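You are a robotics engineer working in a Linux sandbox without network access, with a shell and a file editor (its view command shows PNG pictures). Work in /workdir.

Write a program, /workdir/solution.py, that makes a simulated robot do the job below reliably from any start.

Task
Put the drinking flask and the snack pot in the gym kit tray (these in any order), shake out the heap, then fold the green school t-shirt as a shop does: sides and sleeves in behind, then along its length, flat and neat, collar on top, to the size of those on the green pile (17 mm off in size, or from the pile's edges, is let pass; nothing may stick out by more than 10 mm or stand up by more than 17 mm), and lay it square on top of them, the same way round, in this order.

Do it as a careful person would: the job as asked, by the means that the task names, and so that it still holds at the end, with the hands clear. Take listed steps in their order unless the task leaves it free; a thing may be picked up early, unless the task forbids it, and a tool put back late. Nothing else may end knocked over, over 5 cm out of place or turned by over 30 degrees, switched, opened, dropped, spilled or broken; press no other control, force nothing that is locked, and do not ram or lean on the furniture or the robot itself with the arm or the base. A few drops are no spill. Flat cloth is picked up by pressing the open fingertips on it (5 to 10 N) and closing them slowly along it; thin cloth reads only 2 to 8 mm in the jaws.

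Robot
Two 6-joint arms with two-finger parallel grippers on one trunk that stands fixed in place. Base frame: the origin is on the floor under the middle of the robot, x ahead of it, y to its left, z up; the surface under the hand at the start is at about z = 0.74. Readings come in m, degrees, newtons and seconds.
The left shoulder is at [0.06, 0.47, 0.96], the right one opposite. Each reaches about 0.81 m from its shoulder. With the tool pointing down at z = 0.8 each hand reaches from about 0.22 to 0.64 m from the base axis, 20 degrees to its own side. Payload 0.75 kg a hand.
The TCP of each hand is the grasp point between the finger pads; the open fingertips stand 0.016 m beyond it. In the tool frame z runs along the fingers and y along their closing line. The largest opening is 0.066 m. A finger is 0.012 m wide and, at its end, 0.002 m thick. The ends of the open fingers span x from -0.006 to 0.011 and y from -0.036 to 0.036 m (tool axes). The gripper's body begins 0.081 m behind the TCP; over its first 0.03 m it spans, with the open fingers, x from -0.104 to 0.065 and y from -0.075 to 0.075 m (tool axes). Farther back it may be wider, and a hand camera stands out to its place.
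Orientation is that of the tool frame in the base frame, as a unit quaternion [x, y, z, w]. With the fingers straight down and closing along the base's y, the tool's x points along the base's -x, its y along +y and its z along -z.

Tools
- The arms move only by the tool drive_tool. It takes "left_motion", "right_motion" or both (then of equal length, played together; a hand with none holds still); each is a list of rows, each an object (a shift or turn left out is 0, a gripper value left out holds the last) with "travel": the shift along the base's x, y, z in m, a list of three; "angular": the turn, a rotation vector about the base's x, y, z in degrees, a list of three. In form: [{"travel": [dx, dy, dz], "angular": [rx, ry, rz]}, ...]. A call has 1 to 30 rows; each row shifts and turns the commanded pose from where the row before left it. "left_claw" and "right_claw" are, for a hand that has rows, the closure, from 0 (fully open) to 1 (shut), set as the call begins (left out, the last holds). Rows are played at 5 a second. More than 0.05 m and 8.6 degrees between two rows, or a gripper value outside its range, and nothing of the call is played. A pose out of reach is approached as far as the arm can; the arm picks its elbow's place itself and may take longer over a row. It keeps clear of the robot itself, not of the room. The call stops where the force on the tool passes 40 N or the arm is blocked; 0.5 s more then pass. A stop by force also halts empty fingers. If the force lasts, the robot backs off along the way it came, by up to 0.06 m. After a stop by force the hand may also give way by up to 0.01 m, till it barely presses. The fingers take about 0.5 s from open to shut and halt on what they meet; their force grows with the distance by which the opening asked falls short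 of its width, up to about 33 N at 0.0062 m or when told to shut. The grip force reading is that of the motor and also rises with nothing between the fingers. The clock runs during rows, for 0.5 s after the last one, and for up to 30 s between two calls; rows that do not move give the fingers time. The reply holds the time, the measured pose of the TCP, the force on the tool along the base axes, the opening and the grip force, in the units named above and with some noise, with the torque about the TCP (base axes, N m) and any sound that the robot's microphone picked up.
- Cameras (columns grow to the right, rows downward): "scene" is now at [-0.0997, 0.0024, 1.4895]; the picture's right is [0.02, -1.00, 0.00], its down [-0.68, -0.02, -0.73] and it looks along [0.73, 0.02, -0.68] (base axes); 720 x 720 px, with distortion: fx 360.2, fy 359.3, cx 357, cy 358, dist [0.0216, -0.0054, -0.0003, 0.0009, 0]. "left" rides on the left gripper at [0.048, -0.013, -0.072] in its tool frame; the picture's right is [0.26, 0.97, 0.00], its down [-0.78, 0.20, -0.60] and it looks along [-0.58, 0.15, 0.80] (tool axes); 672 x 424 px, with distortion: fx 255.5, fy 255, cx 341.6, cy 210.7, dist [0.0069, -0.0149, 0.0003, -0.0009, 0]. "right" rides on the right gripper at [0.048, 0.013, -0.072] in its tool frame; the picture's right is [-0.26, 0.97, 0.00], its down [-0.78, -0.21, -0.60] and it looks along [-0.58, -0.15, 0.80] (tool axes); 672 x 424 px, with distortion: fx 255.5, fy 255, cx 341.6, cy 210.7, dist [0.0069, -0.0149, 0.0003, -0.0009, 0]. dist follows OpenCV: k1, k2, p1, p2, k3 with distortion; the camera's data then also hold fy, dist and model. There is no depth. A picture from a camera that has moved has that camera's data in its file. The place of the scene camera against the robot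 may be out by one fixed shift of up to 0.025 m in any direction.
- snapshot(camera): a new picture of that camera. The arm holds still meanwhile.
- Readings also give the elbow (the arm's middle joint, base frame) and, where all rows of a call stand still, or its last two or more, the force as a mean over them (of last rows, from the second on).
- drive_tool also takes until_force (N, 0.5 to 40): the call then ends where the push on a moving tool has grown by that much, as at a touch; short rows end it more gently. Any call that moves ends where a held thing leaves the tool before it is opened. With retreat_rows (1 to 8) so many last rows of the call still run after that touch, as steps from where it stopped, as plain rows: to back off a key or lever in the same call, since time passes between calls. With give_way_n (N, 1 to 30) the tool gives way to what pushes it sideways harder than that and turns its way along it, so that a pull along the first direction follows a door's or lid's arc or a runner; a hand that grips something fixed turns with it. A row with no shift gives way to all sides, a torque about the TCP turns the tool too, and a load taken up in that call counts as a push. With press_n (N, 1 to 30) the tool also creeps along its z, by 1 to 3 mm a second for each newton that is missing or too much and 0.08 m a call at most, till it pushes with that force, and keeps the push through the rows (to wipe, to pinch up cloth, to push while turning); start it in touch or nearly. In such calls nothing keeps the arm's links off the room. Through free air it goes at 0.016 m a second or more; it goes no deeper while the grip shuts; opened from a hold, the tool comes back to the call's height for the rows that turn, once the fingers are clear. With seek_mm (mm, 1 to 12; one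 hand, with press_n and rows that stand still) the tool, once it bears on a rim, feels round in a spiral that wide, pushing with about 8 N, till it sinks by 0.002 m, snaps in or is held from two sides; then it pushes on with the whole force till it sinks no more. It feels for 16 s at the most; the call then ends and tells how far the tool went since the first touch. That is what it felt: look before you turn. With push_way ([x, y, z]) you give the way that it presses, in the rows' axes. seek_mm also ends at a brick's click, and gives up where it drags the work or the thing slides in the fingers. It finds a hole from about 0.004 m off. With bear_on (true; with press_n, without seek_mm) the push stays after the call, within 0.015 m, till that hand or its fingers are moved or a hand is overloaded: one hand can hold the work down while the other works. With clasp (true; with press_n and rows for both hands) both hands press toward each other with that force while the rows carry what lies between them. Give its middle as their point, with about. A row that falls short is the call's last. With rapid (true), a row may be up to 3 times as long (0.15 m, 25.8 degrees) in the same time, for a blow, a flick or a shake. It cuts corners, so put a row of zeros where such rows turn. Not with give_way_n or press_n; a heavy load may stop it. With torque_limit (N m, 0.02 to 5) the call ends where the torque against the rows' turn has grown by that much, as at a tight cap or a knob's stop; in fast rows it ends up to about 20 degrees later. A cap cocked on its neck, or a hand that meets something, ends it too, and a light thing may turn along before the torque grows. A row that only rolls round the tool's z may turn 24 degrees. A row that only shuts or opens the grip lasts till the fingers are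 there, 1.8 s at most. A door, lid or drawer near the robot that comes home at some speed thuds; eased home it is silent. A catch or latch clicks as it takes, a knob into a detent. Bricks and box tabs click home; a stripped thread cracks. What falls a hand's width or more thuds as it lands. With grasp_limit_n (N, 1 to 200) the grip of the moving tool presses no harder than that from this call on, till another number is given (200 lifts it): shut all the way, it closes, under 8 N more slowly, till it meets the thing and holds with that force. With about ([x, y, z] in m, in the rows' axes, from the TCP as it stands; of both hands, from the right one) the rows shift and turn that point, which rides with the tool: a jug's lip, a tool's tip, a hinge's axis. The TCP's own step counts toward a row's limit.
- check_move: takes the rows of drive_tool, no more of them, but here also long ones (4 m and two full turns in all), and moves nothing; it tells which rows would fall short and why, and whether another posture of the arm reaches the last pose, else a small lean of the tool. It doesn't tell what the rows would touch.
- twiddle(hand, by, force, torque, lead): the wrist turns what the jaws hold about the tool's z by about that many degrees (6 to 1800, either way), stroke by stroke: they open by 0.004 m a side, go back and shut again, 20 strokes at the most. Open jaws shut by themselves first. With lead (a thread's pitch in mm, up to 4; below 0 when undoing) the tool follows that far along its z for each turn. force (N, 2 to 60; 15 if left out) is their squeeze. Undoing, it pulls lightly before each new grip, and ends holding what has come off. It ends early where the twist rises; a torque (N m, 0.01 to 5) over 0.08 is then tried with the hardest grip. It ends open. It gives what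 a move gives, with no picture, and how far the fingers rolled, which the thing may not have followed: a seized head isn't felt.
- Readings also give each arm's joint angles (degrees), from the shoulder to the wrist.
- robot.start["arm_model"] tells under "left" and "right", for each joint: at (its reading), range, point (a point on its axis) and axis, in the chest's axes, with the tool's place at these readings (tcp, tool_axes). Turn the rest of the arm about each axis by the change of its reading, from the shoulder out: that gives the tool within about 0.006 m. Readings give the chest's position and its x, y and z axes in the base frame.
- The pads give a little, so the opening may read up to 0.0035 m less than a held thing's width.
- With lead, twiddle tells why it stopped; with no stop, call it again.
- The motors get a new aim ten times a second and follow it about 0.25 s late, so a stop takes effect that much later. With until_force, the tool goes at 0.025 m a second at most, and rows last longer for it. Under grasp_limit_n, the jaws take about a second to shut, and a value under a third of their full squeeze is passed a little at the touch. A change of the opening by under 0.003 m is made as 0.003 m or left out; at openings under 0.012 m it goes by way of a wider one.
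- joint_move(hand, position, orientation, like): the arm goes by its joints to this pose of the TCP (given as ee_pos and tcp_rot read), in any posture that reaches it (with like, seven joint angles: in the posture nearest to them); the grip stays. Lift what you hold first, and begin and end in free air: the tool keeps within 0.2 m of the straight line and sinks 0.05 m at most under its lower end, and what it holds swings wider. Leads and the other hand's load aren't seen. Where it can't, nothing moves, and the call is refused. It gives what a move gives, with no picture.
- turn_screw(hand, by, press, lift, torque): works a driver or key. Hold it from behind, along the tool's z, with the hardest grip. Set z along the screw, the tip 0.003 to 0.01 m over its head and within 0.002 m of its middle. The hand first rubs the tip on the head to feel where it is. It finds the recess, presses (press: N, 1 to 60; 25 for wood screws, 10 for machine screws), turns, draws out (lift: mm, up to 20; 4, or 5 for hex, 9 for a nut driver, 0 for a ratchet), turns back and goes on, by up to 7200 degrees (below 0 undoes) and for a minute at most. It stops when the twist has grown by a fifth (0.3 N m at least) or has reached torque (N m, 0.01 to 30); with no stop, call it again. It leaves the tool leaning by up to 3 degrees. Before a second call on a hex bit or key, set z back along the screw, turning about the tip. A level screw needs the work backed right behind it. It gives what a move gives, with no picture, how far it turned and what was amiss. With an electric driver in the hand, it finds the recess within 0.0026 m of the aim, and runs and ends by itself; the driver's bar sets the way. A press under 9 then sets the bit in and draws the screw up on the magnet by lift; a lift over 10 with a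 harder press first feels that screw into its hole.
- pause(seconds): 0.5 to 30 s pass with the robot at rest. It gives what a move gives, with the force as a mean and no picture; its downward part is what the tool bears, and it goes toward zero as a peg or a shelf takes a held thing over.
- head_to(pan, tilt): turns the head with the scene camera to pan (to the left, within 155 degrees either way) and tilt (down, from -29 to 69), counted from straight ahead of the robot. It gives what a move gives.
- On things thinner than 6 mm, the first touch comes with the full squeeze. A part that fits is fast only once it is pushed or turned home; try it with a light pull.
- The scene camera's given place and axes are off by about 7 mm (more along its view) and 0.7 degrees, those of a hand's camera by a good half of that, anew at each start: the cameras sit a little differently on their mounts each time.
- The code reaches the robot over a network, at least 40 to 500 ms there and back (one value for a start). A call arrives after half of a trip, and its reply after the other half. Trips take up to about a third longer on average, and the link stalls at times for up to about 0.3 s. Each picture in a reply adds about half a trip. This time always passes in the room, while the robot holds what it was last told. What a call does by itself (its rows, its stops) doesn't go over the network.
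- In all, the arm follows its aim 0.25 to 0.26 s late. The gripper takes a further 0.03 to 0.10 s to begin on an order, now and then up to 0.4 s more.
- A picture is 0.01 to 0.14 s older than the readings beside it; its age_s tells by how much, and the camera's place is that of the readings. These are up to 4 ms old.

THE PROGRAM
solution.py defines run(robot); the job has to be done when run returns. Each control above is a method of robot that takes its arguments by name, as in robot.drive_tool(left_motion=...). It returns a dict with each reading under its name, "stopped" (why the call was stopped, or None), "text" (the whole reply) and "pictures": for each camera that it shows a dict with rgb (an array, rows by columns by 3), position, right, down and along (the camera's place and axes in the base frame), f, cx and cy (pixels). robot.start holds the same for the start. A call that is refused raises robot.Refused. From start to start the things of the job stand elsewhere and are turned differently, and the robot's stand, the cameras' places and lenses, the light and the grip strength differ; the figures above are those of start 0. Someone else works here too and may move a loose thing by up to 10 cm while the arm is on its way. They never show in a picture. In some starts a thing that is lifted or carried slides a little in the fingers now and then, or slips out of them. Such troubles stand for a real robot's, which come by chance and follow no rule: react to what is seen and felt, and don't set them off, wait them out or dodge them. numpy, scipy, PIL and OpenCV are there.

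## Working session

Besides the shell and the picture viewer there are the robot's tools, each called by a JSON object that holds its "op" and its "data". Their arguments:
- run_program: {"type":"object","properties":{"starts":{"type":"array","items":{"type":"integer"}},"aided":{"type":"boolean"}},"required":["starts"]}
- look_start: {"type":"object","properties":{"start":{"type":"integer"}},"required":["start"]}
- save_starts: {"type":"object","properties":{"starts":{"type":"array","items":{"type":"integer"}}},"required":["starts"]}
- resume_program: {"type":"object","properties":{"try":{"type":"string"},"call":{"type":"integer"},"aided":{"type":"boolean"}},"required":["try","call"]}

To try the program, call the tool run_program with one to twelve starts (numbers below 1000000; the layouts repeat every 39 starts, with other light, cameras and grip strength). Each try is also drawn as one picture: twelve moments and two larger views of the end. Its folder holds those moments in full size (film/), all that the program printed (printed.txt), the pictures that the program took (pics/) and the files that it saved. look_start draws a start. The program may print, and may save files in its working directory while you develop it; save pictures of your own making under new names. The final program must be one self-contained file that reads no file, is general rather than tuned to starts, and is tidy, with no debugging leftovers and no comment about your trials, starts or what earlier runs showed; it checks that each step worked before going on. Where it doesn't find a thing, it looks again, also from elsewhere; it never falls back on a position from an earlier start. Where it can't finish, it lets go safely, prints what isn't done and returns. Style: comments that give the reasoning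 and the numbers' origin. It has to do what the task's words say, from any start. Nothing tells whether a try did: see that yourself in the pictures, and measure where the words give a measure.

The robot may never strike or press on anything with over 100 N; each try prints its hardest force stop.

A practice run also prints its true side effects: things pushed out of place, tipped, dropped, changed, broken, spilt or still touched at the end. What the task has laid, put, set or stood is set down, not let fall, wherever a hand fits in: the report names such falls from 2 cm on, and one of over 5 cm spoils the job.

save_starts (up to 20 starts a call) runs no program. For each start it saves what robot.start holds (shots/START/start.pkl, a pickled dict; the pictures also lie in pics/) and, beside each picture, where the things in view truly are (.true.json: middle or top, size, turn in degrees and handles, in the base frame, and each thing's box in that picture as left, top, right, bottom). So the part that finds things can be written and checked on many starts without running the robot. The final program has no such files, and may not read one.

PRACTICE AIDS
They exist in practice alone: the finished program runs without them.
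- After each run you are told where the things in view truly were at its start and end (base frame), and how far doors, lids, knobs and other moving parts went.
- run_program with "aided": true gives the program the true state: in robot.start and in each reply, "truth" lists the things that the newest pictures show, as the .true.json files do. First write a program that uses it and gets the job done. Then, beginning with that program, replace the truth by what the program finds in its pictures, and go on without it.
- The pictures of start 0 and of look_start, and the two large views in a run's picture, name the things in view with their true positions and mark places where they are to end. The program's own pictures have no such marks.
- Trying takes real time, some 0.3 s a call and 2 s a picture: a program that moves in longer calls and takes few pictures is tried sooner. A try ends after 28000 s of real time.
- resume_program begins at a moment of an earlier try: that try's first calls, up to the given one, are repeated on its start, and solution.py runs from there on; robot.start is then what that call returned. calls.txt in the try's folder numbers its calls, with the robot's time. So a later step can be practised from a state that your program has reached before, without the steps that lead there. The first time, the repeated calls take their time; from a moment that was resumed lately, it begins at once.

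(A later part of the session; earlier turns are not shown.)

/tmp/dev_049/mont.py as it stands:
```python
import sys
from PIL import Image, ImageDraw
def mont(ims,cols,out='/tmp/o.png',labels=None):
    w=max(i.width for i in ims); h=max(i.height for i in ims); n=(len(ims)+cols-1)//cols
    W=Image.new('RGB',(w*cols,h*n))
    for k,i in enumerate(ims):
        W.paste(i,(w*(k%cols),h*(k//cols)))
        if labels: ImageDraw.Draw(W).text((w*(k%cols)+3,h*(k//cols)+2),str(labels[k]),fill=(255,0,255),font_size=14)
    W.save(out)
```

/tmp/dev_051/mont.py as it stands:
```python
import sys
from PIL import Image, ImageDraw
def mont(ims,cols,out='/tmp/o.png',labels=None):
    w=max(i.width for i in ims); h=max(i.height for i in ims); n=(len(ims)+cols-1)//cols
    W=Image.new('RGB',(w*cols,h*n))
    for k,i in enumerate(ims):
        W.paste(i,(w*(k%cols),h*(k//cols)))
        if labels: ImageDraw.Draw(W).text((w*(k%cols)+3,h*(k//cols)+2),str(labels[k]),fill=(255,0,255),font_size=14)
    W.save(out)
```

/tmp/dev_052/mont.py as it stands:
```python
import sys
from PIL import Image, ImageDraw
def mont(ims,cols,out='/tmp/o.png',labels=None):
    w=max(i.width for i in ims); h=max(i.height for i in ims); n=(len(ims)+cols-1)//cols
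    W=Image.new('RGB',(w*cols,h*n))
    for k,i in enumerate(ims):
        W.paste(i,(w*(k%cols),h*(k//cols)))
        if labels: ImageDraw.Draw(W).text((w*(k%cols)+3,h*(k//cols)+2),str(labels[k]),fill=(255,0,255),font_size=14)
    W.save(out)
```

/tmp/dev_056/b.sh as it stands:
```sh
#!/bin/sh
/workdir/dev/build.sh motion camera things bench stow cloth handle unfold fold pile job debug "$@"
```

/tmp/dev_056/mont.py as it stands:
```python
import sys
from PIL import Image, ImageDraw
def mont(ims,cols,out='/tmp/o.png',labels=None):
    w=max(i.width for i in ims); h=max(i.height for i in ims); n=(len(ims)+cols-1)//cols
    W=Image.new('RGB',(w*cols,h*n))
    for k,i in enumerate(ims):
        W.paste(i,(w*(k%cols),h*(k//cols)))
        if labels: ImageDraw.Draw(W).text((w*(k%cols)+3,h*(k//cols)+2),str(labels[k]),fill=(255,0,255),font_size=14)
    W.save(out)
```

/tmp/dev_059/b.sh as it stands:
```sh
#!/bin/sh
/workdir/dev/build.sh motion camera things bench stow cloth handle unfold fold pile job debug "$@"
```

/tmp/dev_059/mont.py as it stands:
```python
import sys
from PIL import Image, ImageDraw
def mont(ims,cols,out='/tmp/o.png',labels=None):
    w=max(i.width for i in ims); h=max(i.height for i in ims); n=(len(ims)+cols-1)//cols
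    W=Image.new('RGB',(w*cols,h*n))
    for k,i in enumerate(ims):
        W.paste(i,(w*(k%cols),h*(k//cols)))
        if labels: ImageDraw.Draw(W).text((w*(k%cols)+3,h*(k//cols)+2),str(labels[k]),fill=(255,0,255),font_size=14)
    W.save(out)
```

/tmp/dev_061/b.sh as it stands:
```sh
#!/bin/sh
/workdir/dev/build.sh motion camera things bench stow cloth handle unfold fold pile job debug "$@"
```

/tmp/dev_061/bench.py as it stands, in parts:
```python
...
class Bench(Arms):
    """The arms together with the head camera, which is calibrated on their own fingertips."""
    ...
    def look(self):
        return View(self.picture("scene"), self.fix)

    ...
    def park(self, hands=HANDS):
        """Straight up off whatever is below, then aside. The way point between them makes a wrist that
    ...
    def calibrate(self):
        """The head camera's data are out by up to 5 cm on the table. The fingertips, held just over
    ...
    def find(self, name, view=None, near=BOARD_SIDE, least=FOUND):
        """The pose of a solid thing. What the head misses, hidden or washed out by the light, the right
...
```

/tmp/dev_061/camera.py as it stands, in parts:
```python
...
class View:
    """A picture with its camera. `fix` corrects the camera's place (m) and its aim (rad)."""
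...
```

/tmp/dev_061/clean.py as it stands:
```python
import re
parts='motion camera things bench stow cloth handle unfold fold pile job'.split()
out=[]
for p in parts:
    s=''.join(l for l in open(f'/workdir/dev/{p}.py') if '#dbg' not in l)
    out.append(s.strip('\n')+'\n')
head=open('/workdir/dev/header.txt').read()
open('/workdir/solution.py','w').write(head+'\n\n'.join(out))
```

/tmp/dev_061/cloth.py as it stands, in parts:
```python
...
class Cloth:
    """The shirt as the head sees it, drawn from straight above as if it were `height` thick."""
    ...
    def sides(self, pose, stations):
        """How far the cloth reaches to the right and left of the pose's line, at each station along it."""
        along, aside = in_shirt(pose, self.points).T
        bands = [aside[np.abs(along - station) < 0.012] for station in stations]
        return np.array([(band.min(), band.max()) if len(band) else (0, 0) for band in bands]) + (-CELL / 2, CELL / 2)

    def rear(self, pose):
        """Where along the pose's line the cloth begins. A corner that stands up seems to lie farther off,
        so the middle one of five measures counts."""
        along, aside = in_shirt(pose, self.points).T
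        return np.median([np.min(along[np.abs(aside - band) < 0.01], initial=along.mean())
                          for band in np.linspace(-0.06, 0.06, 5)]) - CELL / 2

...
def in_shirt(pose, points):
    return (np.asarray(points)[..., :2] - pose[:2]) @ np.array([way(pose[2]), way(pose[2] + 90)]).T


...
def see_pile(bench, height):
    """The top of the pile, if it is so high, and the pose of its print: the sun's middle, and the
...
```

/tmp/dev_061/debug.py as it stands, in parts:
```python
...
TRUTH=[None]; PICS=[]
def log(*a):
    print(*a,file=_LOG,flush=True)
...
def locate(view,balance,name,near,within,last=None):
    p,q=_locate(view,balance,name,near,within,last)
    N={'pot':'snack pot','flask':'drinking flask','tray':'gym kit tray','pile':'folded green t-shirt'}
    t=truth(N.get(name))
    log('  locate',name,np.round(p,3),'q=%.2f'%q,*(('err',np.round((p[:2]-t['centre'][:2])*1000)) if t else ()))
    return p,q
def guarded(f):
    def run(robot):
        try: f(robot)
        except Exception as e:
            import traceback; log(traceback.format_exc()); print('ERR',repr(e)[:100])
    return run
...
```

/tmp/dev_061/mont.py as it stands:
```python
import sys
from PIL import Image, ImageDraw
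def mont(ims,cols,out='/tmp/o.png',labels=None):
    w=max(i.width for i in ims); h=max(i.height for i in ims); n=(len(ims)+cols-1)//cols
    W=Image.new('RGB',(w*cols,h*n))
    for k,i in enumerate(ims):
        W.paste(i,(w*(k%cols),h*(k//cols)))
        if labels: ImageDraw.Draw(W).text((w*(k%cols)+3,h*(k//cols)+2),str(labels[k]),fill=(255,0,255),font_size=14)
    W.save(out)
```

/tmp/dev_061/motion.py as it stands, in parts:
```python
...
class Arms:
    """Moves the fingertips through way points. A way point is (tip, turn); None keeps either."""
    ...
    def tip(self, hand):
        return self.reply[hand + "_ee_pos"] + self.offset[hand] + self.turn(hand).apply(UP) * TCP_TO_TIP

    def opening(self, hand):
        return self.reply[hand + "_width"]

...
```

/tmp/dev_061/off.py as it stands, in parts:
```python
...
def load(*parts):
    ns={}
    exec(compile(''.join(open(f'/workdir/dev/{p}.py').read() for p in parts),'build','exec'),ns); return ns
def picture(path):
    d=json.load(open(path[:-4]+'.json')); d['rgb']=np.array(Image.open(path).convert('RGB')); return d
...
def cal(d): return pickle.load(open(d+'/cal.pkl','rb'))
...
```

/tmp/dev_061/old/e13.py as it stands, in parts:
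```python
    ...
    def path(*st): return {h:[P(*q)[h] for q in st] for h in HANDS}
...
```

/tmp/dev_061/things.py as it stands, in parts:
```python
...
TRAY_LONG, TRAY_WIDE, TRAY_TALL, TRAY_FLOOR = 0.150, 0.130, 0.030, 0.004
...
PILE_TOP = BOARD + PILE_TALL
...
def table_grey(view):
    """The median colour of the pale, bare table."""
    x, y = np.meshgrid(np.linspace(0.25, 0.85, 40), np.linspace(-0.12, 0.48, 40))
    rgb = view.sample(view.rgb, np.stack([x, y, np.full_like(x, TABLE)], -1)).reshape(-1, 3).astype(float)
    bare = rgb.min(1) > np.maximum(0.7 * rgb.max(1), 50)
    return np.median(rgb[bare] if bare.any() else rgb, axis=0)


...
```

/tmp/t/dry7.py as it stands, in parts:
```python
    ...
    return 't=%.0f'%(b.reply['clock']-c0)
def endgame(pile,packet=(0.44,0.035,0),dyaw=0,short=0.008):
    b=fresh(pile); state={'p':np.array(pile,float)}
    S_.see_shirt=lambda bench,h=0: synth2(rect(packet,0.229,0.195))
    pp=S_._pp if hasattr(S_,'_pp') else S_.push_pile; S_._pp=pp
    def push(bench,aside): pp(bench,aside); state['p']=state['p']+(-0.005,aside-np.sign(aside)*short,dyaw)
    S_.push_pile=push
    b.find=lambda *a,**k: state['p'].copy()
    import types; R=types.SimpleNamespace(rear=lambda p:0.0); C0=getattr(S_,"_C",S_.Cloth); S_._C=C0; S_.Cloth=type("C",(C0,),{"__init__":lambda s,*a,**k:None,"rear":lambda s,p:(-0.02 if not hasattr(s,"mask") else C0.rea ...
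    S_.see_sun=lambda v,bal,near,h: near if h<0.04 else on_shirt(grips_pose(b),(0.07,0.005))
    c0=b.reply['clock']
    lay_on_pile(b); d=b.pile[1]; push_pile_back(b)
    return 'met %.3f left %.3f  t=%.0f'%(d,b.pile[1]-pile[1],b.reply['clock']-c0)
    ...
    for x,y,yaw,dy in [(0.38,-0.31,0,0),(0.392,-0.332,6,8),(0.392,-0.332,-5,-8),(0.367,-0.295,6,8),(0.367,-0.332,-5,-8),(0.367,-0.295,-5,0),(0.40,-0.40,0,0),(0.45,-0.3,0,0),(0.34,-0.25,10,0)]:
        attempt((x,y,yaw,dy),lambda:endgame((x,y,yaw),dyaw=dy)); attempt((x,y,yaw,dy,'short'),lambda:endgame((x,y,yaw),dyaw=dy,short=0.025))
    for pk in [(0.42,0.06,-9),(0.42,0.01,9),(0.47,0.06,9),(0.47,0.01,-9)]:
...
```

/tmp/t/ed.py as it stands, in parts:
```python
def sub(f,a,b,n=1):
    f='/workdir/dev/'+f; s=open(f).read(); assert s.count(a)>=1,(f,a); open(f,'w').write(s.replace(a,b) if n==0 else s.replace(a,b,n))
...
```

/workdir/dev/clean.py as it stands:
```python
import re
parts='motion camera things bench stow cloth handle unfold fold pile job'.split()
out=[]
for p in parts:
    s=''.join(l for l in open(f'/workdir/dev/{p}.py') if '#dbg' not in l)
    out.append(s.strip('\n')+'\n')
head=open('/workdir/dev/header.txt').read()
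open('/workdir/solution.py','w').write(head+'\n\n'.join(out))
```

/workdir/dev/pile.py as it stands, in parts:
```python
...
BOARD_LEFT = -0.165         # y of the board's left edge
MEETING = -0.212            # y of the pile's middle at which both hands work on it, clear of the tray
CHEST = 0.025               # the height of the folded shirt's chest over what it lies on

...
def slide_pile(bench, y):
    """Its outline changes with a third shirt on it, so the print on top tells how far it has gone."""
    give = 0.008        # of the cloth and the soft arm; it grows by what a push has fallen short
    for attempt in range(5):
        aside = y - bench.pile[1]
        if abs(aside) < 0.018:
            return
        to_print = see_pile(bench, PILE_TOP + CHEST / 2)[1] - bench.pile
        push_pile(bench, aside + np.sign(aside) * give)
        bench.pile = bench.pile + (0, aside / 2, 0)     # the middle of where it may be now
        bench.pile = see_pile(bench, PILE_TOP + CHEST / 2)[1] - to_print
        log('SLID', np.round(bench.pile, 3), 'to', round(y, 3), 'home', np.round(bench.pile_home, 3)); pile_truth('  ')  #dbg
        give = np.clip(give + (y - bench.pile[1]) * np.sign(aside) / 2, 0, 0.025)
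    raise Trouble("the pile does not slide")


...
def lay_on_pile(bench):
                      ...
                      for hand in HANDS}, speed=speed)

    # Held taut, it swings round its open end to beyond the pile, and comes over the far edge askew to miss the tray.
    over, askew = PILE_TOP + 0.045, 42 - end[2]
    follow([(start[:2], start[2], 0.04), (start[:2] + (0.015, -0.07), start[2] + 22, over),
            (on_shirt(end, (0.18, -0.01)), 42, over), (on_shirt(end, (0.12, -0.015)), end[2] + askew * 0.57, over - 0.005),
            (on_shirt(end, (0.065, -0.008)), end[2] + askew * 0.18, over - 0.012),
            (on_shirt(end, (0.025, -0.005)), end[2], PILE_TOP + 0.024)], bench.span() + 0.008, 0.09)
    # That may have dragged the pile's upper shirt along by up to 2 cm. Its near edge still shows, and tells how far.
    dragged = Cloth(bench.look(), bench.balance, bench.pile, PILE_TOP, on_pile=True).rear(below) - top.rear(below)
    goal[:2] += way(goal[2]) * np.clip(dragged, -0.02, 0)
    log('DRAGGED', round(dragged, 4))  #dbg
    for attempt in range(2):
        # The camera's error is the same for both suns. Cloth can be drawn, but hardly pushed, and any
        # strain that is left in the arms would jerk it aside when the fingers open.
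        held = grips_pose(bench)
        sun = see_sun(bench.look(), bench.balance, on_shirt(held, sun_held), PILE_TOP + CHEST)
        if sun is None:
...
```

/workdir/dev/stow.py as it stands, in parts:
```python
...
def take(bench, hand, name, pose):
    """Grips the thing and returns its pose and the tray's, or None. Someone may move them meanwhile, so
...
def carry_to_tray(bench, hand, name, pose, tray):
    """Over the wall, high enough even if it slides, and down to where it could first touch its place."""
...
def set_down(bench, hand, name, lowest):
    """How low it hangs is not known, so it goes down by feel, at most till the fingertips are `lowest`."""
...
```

```bash
cd /workdir/dev; cat > /tmp/t/drag2.py <<'E'
import numpy; numpy.set_printoptions(suppress=True,linewidth=200,precision=3)
import sys,re,glob,os,types; sys.path.insert(0,'/workdir/dev')
from off import *
ns=load('motion','camera','things','bench','stow','cloth'); ns['log']=lambda *a:0; globals().update({k:ns[k] for k in ns if not k.startswith('__')})
ims=[];L=[]
for d in sorted(glob.glob('/workdir/runs/057_start64')+glob.glob('/workdir/runs/059_*')+glob.glob('/workdir/runs/06[01]_*')):
    F=sorted(glob.glob(d+'/pics/*_scene.png')); n=[int(os.path.basename(f)[:3]) for f in F]
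    for i in range(3,len(n)-1):
        if 8<=n[i]-n[i-1]<=13 and n[i+1]-n[i]==2 and n[i-1]-n[i-2]==1 and n[i-2]-n[i-3]==1:
            if os.path.exists(d+'/cal.pkl'): c=cal(d); fix,bal=c[0],c[2]
            else: fix=np.zeros(6); bal=table_grey(View(picture(F[1])))
            v0,v1=View(picture(F[i-1]),fix),View(picture(F[i]),fix)
            b=types.SimpleNamespace(look=lambda:v0,balance=bal,pile=np.array([0.375,-0.212,0]))
            try:
                top,below=see_pile(b,PILE_TOP); tray=locate(v0,bal,'tray',(0.61,-0.36),0.08)[0]
                dr=1000*(Cloth(v1,bal,b.pile,PILE_TOP,on_pile=True).rear(below)-top.rear(below))
                print(d[-12:],n[i],'dragged %5.1f'%dr,'below',below,'tray',tray,'on board',in_shirt(tray,below),'sides',top.sides(below,[-0.03])[0])
            except Trouble as t: print(d[-12:],n[i],t)
E
python3 /tmp/t/drag2.py
```

```text
/057_start64 186 dragged   0.0 below [ 0.367 -0.212  1.216] tray [ 0.587 -0.356  0.813] on board [-0.218  0.147] sides [-0.089  0.085]
059_start100 165 dragged   0.0 below [ 0.345 -0.212  1.653] tray [ 0.597 -0.367 -4.7  ] on board [-0.264  0.134] sides [-0.088  0.09 ]
059_start101 171 dragged   0.1 below [ 0.365 -0.21   1.937] tray [ 0.617 -0.361 -1.755] on board [-0.257  0.143] sides [-0.088  0.086]
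059_start103 159 dragged  -1.7 below [ 0.371 -0.21  -1.307] tray [ 0.616 -0.357  1.565] on board [-0.241  0.153] sides [-0.089  0.087]
059_start104 186 dragged   0.0 below [ 0.375 -0.227 -0.036] tray [ 0.626 -0.351  4.175] on board [-0.241  0.142] sides [-0.088  0.092]
059_start105 146 dragged  -0.2 below [ 0.371 -0.215  4.655] tray [ 0.63  -0.353 -0.131] on board [-0.259  0.137] sides [-0.09  0.09]
059_start106 158 dragged  -0.2 below [ 0.377 -0.216 -6.855] tray [ 0.617 -0.377 -2.636] on board [-0.247  0.15 ] sides [-0.088  0.087]
059_start107 206 dragged -10.0 below [ 0.364 -0.197 -0.319] tray [ 0.605 -0.35   1.696] on board [-0.237  0.16 ] sides [-0.092  0.086]
059_start108 160 dragged  -2.4 below [ 0.348 -0.207  3.782] tray [ 0.605 -0.348 -0.731] on board [-0.258  0.138] sides [-0.087  0.088]
059_start109 167 dragged   0.0 below [ 0.351 -0.21   9.121] tray [ 0.611 -0.346  3.991] on board [-0.25   0.154] sides [-0.088  0.09 ]
059_start111 158 dragged  -1.3 below [ 0.367 -0.218  2.491] tray [ 0.622 -0.354  0.319] on board [-0.254  0.138] sides [-0.09   0.091]
/060_start64 186 dragged -11.2 below [ 0.368 -0.209 -0.743] tray [ 0.611 -0.356  0.664] on board [-0.241  0.149] sides [-0.09   0.088]
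061_start113 161 dragged -14.6 below [ 0.328 -0.193  9.145] tray [ 0.596 -0.327  5.777] on board [-0.252  0.16 ] sides [-0.091  0.091]
061_start115 149 dragged  -9.5 below [ 0.349 -0.211  5.451] tray [ 0.609 -0.38   0.788] on board [-0.257  0.172] sides [-0.09   0.093]
061_start116 155 dragged  -7.6 below [ 0.372 -0.222  5.224] tray [  0.624  -0.386 -89.688] on board [-0.166 -0.25 ] sides [-0.092  0.094]
061_start117 219 dragged  -9.7 below [ 0.361 -0.206 -0.559] tray [ 0.604 -0.377 -0.405] on board [-0.244  0.169] sides [-0.088  0.091]
```

```bash
cd /workdir/dev; python3 - <<'E'
exec(open('/tmp/t/ed.py').read())
sub('pile.py','''MEETING = -0.212            # y of the pile's middle at which both hands work on it, clear of the tray
''','''# The y of the pile's middle at which both hands work on it, clear of the tray. Farther left, it would
# overhang the board by so much that its upper shirt slips under the new one.
MEETING = -0.215
''')
sub('pile.py','give = 0.008 ','give = 0.002 ')
sub('pile.py','''    # That may have dragged the pile's upper shirt along by up to 2 cm. Its near edge still shows, and tells how far.
''','''    # The pile's upper shirt may have come along by up to 2 cm. Its near edge still shows, and tells how far.
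''')
E
./b.sh m1; cd /tmp/t; sed -i 's/short=0.008)/short=0.002)/; s/short=0.025/short=0.0195/' dry7.py; python3 dry7.py | grep '^ok\|^TRB\|^ERR' | cut -c1-110 | sed -n '15,40p'; cd /workdir/dev; python3 clean.py; cd /workdir; python3 -m py_compile solution.py && rm -rf __pycache__; diff /tmp/clean_061.py solution.py; cp solution.py /tmp/clean_062.py
```

```text
ok  (0.38, -0.31, 0, 0) met -0.215 left 0.010  t=58 0s
ok  (0.38, -0.31, 0, 0, 'short') met -0.232 left 0.028  t=58 0s
ok  (0.392, -0.332, 6, 8) met -0.217 left 0.009  t=59 0s
ok  (0.392, -0.332, 6, 8, 'short') met -0.224 left 0.026  t=71 0s
ok  (0.392, -0.332, -5, -8) met -0.213 left 0.011  t=60 0s
ok  (0.392, -0.332, -5, -8, 'short') met -0.231 left 0.019  t=72 0s
ok  (0.367, -0.295, 6, 8) met -0.217 left 0.009  t=58 0s
ok  (0.367, -0.295, 6, 8, 'short') met -0.224 left 0.026  t=70 0s
ok  (0.367, -0.332, -5, -8) met -0.213 left 0.011  t=60 0s
ok  (0.367, -0.332, -5, -8, 'short') met -0.231 left 0.019  t=72 1s
ok  (0.367, -0.295, -5, 0) met -0.215 left 0.010  t=58 0s
ok  (0.367, -0.295, -5, 0, 'short') met -0.232 left 0.027  t=57 1s
ok  (0.4, -0.4, 0, 0) met -0.215 left 0.010  t=61 1s
ok  (0.4, -0.4, 0, 0, 'short') met -0.232 left 0.027  t=61 1s
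TRB (0.45, -0.3, 0, 0) no smooth way for the wrist ['<lambda>', 'endgame', 'lay_on_pile', 'follow', 'carry']
TRB (0.45, -0.3, 0, 0, 'short') the left hand cannot reach [ 0.49  -0.17   0.833] ['<lambda>', 'endgame', 'lay
ok  (0.34, -0.25, 10, 0) met -0.215 left 0.010  t=57 1s
ok  (0.34, -0.25, 10, 0, 'short') met -0.232 left 0.018  t=43 0s
ok  (0.42, 0.06, -9) met -0.215 left 0.010  t=59 1s
ok  (0.42, 0.01, 9) met -0.215 left 0.010  t=58 1s
ok  (0.47, 0.06, 9) met -0.215 left 0.010  t=59 1s
ok  (0.47, 0.01, -9) met -0.215 left 0.010  t=58 1s
1389c1389,1391
< MEETING = -0.212            # y of the pile's middle at which both hands work on it, clear of the tray
---
> # The y of the pile's middle at which both hands work on it, clear of the tray. Farther left, it would
> # overhang the board by so much that its upper shirt slips under the new one.
> MEETING = -0.215
1406c1408
<     # Drawing in towards its shoulder, the arm sinks by 9 mm within 5 cm, so there its command rises.
---
>     # Drawing in towards its shoulder, the arm sinks by 11 mm within 5 cm, so there its command rises.
1408c1410
<     stroke, rise = abs(aside) + 0.024, 0.009 * (aside < 0)
---
>     stroke, rise = abs(aside) + 0.024, 0.011 * (aside < 0)
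1417c1419
<     give = 0.008        # of the cloth and the soft arm; it grows by what a push has fallen short
---
>     give = 0.002        # of the cloth and the soft arm; it grows by what a push has fallen short
1438a1441
>     """A tip may catch the board's edge and take it along for the last 4 cm, so the push ends 1 cm short."""
1440c1443
<         slide_pile(bench, bench.pile_home[1])
---
>         slide_pile(bench, bench.pile_home[1] + 0.01)
1471c1474
<     below = see_pile(bench, PILE_TOP)[1]
---
>     top, below = see_pile(bench, PILE_TOP)
1491a1495,1497
>     # The pile's upper shirt may have come along by up to 2 cm. Its near edge still shows, and tells how far.
>     dragged = Cloth(bench.look(), bench.balance, bench.pile, PILE_TOP, on_pile=True).rear(below) - top.rear(below)
>     goal[:2] += way(goal[2]) * np.clip(dragged, -0.02, 0)
1505,1506c1511,1513
<     bench.go({hand: [(bench.aim[hand][0] + np.r_[way(end[2] + 135 * SIDE[hand]) * 0.035, rise], None)
<                      for rise in (0.008, 0.08)] for hand in HANDS}, speed=0.1)
---
>     off = {hand: np.maximum(bench.aim[hand][0] + np.r_[way(end[2] + 135 * SIDE[hand]) * 0.035, 0], (NEAR_EDGE, -1, 0))
>            for hand in HANDS}
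>     bench.go({hand: [(off[hand] + UP * rise, None) for rise in (0.008, 0.08)] for hand in HANDS}, speed=0.1)
```

{"op": "run_program", "data": {"starts": [118,119,120]}}

```text
start 118: the program ran to its end; ended at 343 s after 157 calls; force stops 1, the hardest at 40 N; side effects: none; picture: runs/062_start118/film.png
truly, at the start (base frame, m): drinking flask middle [0.671, -0.233, 0.797], turned -92.0 degrees; gym tray top [0.625, -0.359, 0.75], turned -92.0 degrees; snack pot middle [0.583, -0.231, 0.762], turned -92.0 degrees; green school t-shirt middle [0.46, 0.163, 0.774], its own corners (two of the hem, then the upper outer ends) [[0.467, 0.207, 0.741], [0.487, 0.157, 0.742], [0.469, 0.047, 0.741], [0.402, 0.203, 0.741]], the middle of its top edge [0.459, 0.133, 0.796], 18% lying open; folded green t-shirt middle [0.389, -0.305, 0.777], turned -90.0 degrees; folded green t-shirt middle [0.399, -0.303, 0.756], turned -93.0 degrees; pile board middle [0.489, -0.303, 0.743], turned -92.0 degrees; gym kit tray middle [0.625, -0.359, 0.761], turned -92.0 degrees
truly, at the end (base frame, m): drinking flask middle [0.666, -0.331, 0.801], turned -92.0 degrees; gym tray top [0.625, -0.359, 0.75], turned -92.0 degrees; snack pot middle [0.601, -0.37, 0.766], turned -91.0 degrees; green school t-shirt middle [0.368, -0.293, 0.799], its own corners (two of the hem, then the upper outer ends) [[0.438, -0.293, 0.793], [0.449, -0.325, 0.797], [0.401, -0.262, 0.796], [0.433, -0.337, 0.803]], the middle of its top edge [0.482, -0.309, 0.789], 28% lying open; folded green t-shirt middle [0.388, -0.294, 0.777], turned -95.0 degrees; folded green t-shirt middle [0.399, -0.298, 0.756], turned -95.0 degrees; pile board middle [0.489, -0.303, 0.743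], turned -92.0 degrees; gym kit tray middle [0.625, -0.359, 0.761], turned -92.0 degrees
Done.

start 119: the program ran to its end; ended at 339 s after 183 calls; force stops 0; side effects: none; picture: runs/062_start119/film.png
truly, at the start (base frame, m): drinking flask middle [0.648, -0.246, 0.797], turned -90.0 degrees; gym tray top [0.606, -0.373, 0.75], turned -90.0 degrees; snack pot middle [0.56, -0.246, 0.762], turned -90.0 degrees; green school t-shirt middle [0.46, 0.163, 0.774], its own corners (two of the hem, then the upper outer ends) [[0.467, 0.207, 0.741], [0.487, 0.157, 0.742], [0.469, 0.047, 0.741], [0.402, 0.203, 0.741]], the middle of its top edge [0.459, 0.133, 0.796], 18% lying open; folded green t-shirt middle [0.368, -0.325, 0.777], turned -89.0 degrees; folded green t-shirt middle [0.378, -0.321, 0.756], turned -91.0 degrees; pile board middle [0.468, -0.321, 0.743], turned -90.0 degrees; gym kit tray middle [0.606, -0.373, 0.761], turned -90.0 degrees
truly, at the end (base frame, m): drinking flask middle [0.635, -0.353, 0.801], turned -88.0 degrees; gym tray top [0.609, -0.381, 0.75], turned -87.0 degrees; snack pot middle [0.582, -0.398, 0.766], turned -86.0 degrees; green school t-shirt middle [0.356, -0.327, 0.799], its own corners (two of the hem, then the upper outer ends) [[0.463, -0.259, 0.798], [0.448, -0.328, 0.793], [0.411, -0.287, 0.807], [0.346, -0.327, 0.792]], the middle of its top edge [0.461, -0.331, 0.799], 27% lying open; folded green t-shirt middle [0.365, -0.326, 0.777], turned -94.0 degrees; folded green t-shirt middle [0.379, -0.318, 0.756], turned -93.0 degrees; pile board middle [0.469, -0.335, 0.743], turned -88.0 degrees; gym kit tray middle [0.609, -0.381, 0.761], turned -87.0 degrees
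Done.

start 120: the program ran to its end; ended at 42 s after 34 calls; force stops 0; side effects: gym tray tipped; picture: runs/062_start120/film.png
truly, at the start (base frame, m): drinking flask middle [0.649, -0.241, 0.797], turned -89.0 degrees; gym tray top [0.609, -0.368, 0.75], turned -89.0 degrees; snack pot middle [0.561, -0.242, 0.762], turned -89.0 degrees; green school t-shirt middle [0.46, 0.137, 0.774], its own corners (two of the hem, then the upper outer ends) [[0.453, 0.093, 0.741], [0.433, 0.143, 0.742], [0.451, 0.253, 0.741], [0.518, 0.097, 0.741]], the middle of its top edge [0.461, 0.167, 0.796], 18% lying open; folded green t-shirt middle [0.37, -0.325, 0.777], turned -88.0 degrees; folded green t-shirt middle [0.38, -0.32, 0.756], turned -90.0 degrees; pile board middle [0.47, -0.319, 0.743], turned -89.0 degrees
truly, at the end (base frame, m): drinking flask middle [0.649, -0.241, 0.797], turned -89.0 degrees; snack pot middle [0.582, -0.382, 0.762], turned -97.0 degrees; green school t-shirt middle [0.46, 0.137, 0.774], its own corners (two of the hem, then the upper outer ends) [[0.453, 0.093, 0.741], [0.433, 0.143, 0.742], [0.451, 0.253, 0.741], [0.518, 0.097, 0.741]], the middle of its top edge [0.461, 0.167, 0.796], 18% lying open; folded green t-shirt middle [0.37, -0.325, 0.777], turned -88.0 degrees; folded green t-shirt middle [0.38, -0.32, 0.756], turned -90.0 degrees; pile board middle [0.47, -0.319, 0.743], turned -89.0 degrees
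Stopped, as the tray is not to be seen. Not done: put the flask and the snack pot in the tray; shake out the shirt, fold it and lay it on the pile; push the pile back to its place.
```

```bash
cd /workdir/runs; python3 - <<'E'
from PIL import Image
import glob,sys
sys.path.insert(0,'/workdir/dev')
from mont import mont
ims=[];L=[]
for d in sorted(glob.glob('062_*')):
    f=sorted(glob.glob(d+'/pics/*_scene.png'))[-1]
    ims.append(Image.open(f).convert('RGB').crop((410,320,630,540)).resize((660,660),Image.LANCZOS)); L.append(d)
for d in sorted(glob.glob('062_*')):
    ims.append(Image.open(d+'/film.png').convert('RGB').crop((860,600,1280,1000)).resize((660,660),Image.LANCZOS)); L.append(d)
mont(ims,3,'/tmp/p.png',L)
E
```

```text
(no output)
```

View /tmp/p.png

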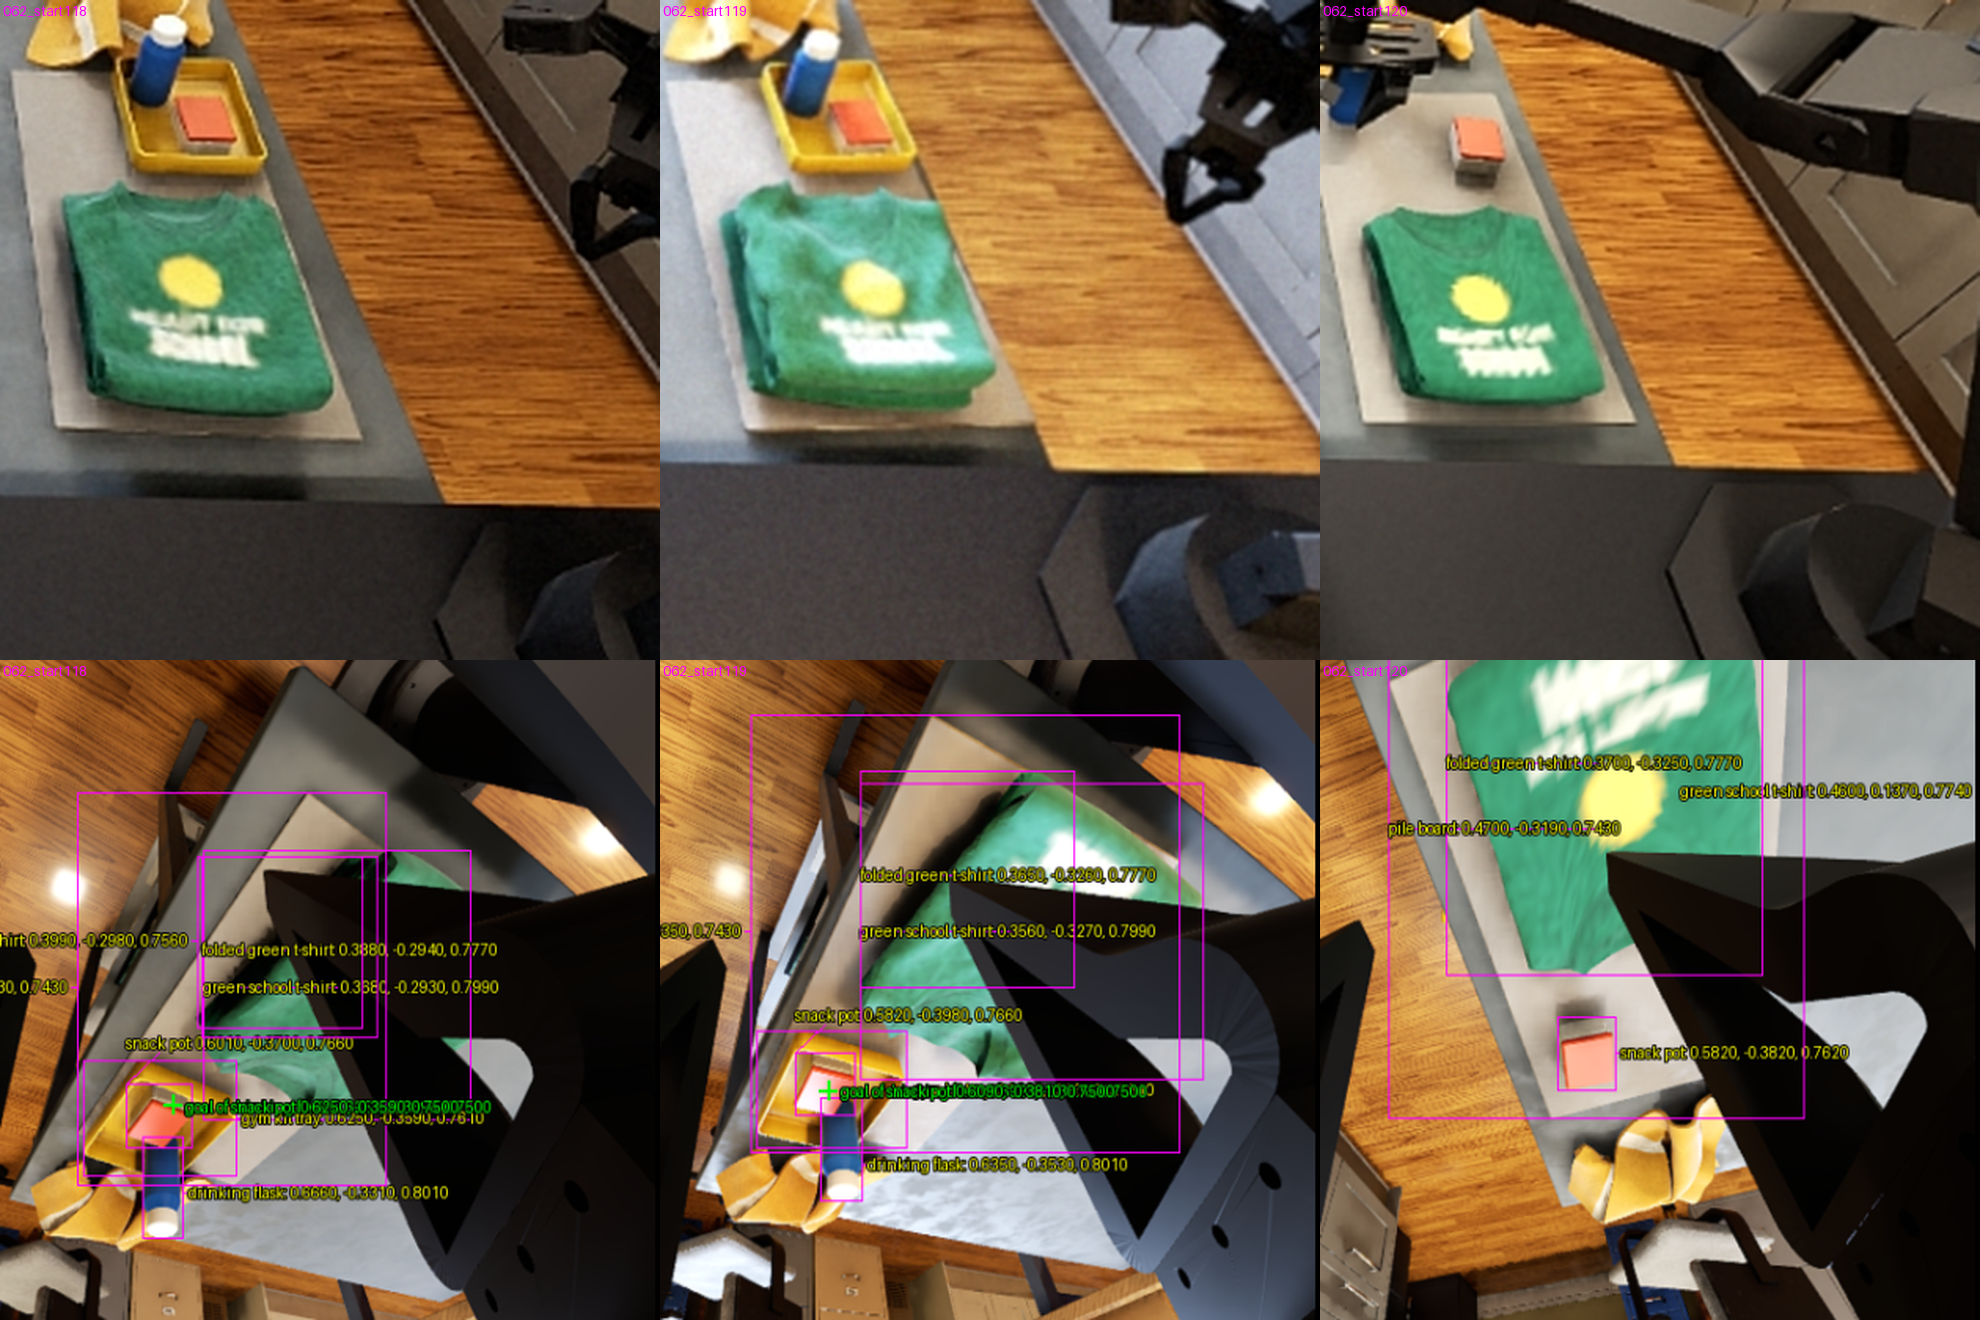

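```bash
cd /workdir/runs; cat 062_start120/calls.txt | cut -c1-150 | head -30; python3 - <<'E'
from PIL import Image
import glob,sys,os
sys.path.insert(0,'/workdir/dev')
from mont import mont
ims=[];L=[]
d='062_start120'
for f in sorted(glob.glob(d+'/pics/*.png'))[3:12]+sorted(glob.glob(d+'/film/*.png'))[:9]:
    im=Image.open(f).convert('RGB')
    ims.append((im.crop((400,230,660,490)) if im.size==(720,720) else im).resize((330,330),Image.LANCZOS)); L.append(os.path.basename(f))
mont(ims,6,'/tmp/p.png',L)
E
```

```text
1 1.2 s head_to
2 4.4 s drive_tool
3 4.5 s snapshot
4 7.6 s drive_tool
5 7.6 s snapshot
6 7.8 s snapshot
7 10.8 s drive_tool
8 10.8 s snapshot
9 13.3 s drive_tool
10 13.4 s snapshot
11 15.3 s drive_tool
12 15.3 s snapshot
13 16.8 s drive_tool
14 18.6 s drive_tool
15 19.9 s drive_tool
16 22.1 s drive_tool
17 22.2 s snapshot
18 23.8 s drive_tool
19 26.0 s drive_tool
20 27.3 s drive_tool
21 28.7 s drive_tool
22 30.2 s drive_tool
23 30.3 s snapshot
24 30.9 s snapshot
25 32.9 s drive_tool
26 32.9 s snapshot
27 33.4 s snapshot
28 35.8 s drive_tool
29 35.8 s snapshot
30 36.3 s snapshot
```

View /tmp/p.png

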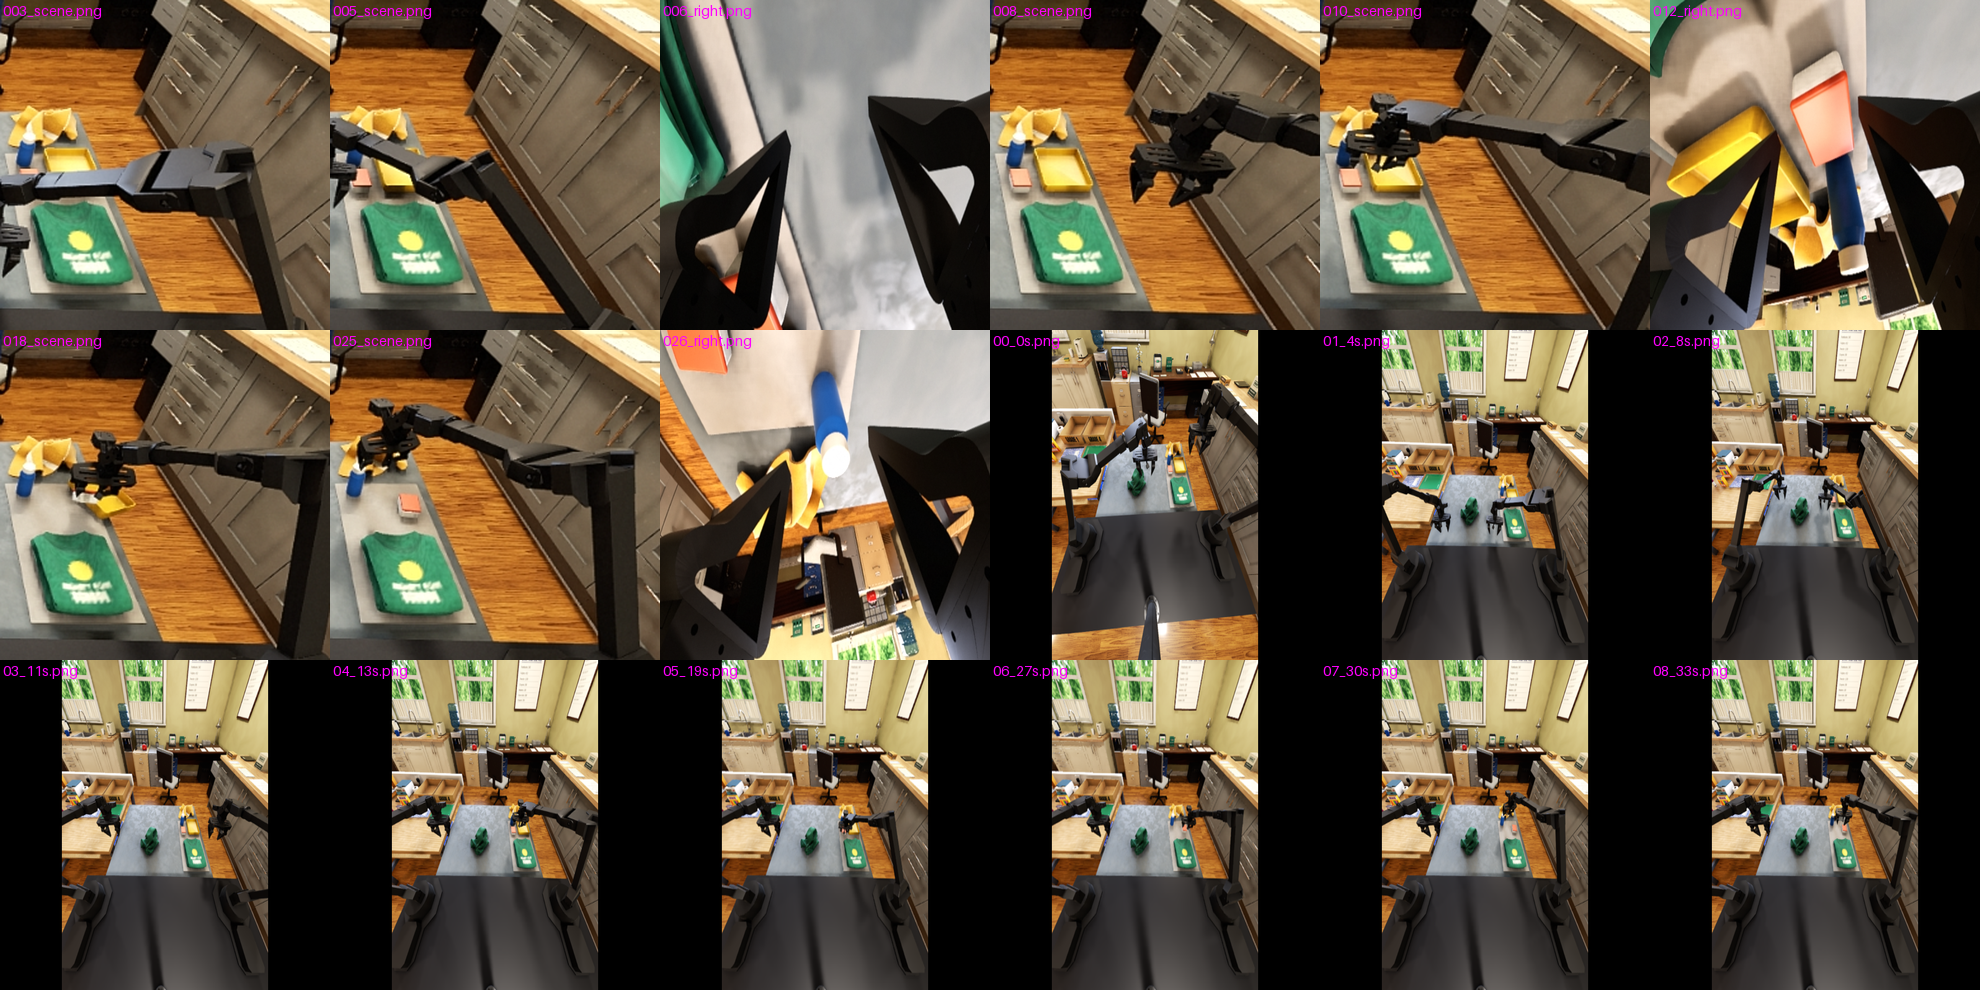

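```bash
cd /workdir/dev; cat > e4.py <<'E'

def run(robot):
    b=Bench(robot); b.calibrate()
    real=Arms.move
    def mv(s,paths,*a,**k):
        r=real(s,paths,*a,**k)
        if s.opening('right')<0.056 and 'claw' not in k and 'press_n' not in k and not DONE:
            s.picture('right'); log('   T',[(t['name'][:9],t['centre'],t.get('yaw')) for t in TRUTH[0] or [] if t['name'] in('snack pot','gym kit tray')])
        return r
    DONE=[]
    Arms.move=mv
    b.park(); v=b.look(); b.find('tray',v); p=b.find('pot',v); t=take(b,'right','pot',p); low=b.tip('right')[2]+TRAY_FLOOR
    carry_to_tray(b,'right','pot',*t); set_down(b,'right','pot',low)
run=guarded(run)
E
./b.sh e4; cd /workdir/runs; python3 - <<'E'
from PIL import Image
import glob,sys,os
sys.path.insert(0,'/workdir/dev')
from mont import mont
ims=[];L=[]
for d in ('062_start120','062_start119','062_start118'):
  for f in ('010_scene','018_scene'):
    if os.path.exists(f'{d}/pics/{f}.png'): ims.append(Image.open(f'{d}/pics/{f}.png').convert('RGB').crop((410,290,550,410)).resize((560,480),Image.LANCZOS)); L.append(d+f)
mont(ims,2,'/tmp/p.png',L)
E
```

```text
(no output)
```

View /tmp/p.png

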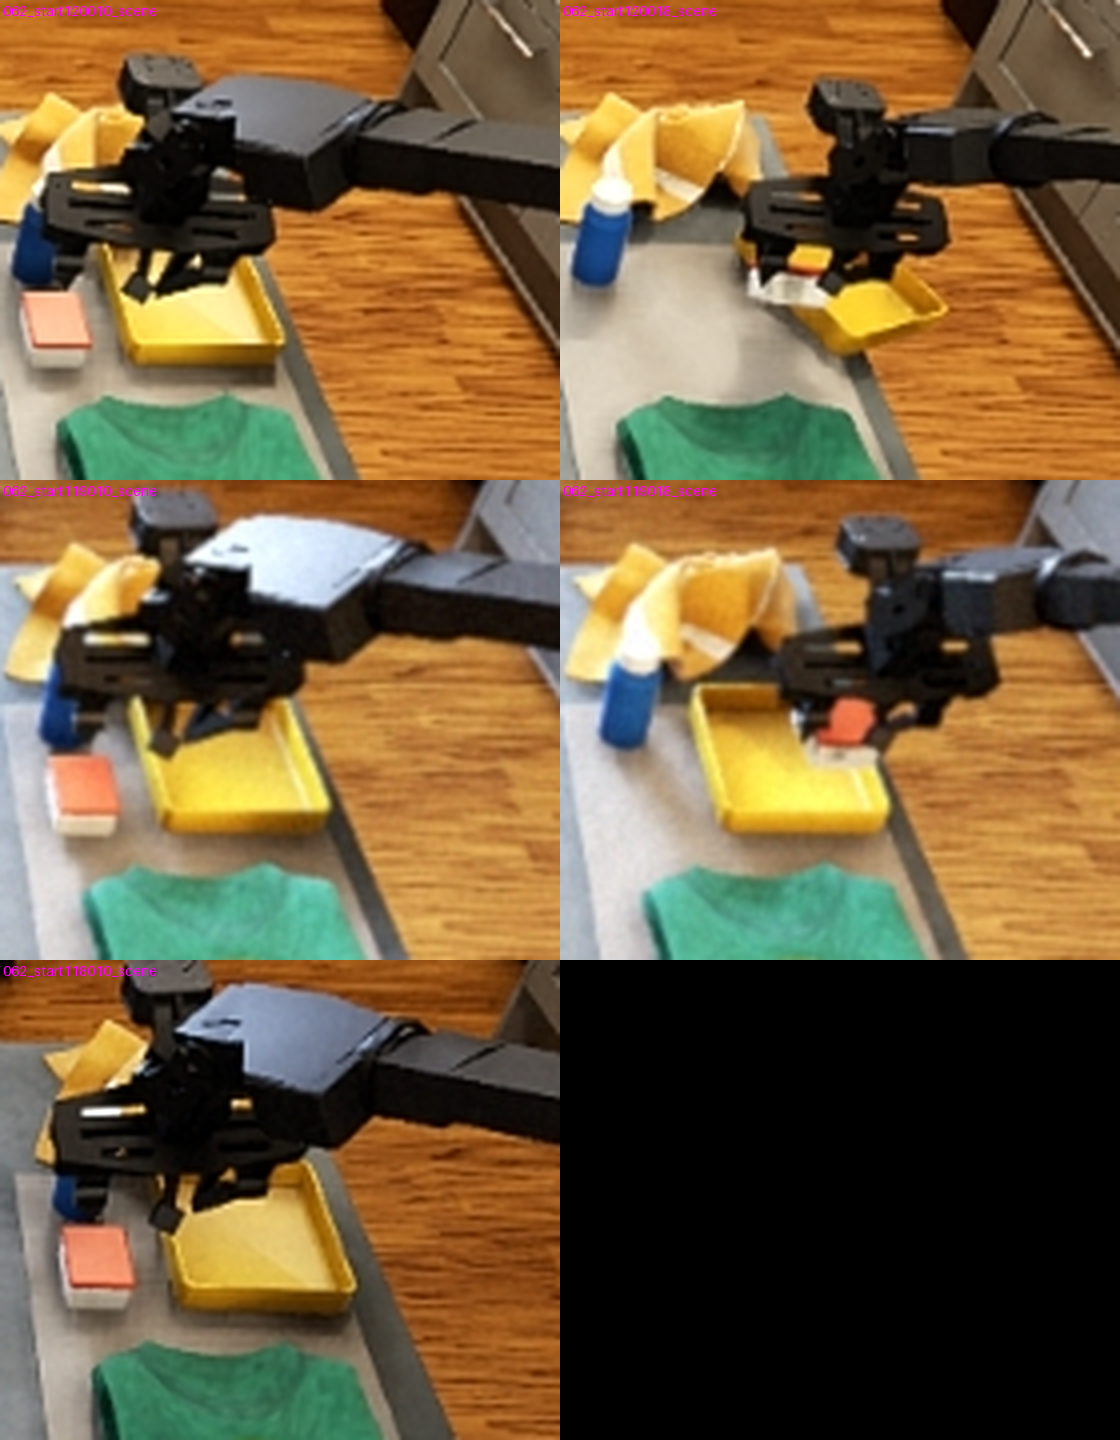

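{"op": "resume_program", "data": {"try": "062_start120", "call": 1, "aided": true}}

```text
start 120: the program ran to its end; ended at 29 s after 23 calls; force stops 0; side effects: none; picture: runs/063_start120/film.png
truly, at the start (base frame, m): drinking flask middle [0.649, -0.241, 0.797], turned -89.0 degrees; gym tray top [0.609, -0.368, 0.75], turned -89.0 degrees; snack pot middle [0.561, -0.242, 0.762], turned -89.0 degrees; green school t-shirt middle [0.46, 0.137, 0.774], its own corners (two of the hem, then the upper outer ends) [[0.453, 0.093, 0.741], [0.433, 0.143, 0.742], [0.451, 0.253, 0.741], [0.518, 0.097, 0.741]], the middle of its top edge [0.461, 0.167, 0.796], 18% lying open; folded green t-shirt middle [0.37, -0.325, 0.777], turned -88.0 degrees; folded green t-shirt middle [0.38, -0.32, 0.756], turned -90.0 degrees; pile board middle [0.47, -0.319, 0.743], turned -89.0 degrees
truly, at the end (base frame, m): drinking flask middle [0.649, -0.241, 0.797], turned -89.0 degrees; gym tray top [0.609, -0.368, 0.75], turned -89.0 degrees; snack pot middle [0.589, -0.384, 0.766], turned -98.0 degrees; green school t-shirt middle [0.46, 0.137, 0.774], its own corners (two of the hem, then the upper outer ends) [[0.453, 0.093, 0.741], [0.433, 0.143, 0.742], [0.451, 0.253, 0.741], [0.518, 0.097, 0.741]], the middle of its top edge [0.461, 0.167, 0.796], 18% lying open; gym kit tray middle [0.609, -0.368, 0.761], turned -89.0 degrees; pile board middle [0.47, -0.319, 0.743], turned -89.0 degrees; folded green t-shirt middle [0.38, -0.32, 0.756], turned -90.0 degrees; folded green t-shirt middle [0.37, -0.325, 0.777], turned -88.0 degrees; striped face towel middle [0.816, -0.339, 0.764], its own corners [[0.881, -0.231, 0.743], [0.812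, -0.385, 0.742], [0.855, -0.449, 0.743], [0.73, -0.205, 0.746]], 28% lying open
```

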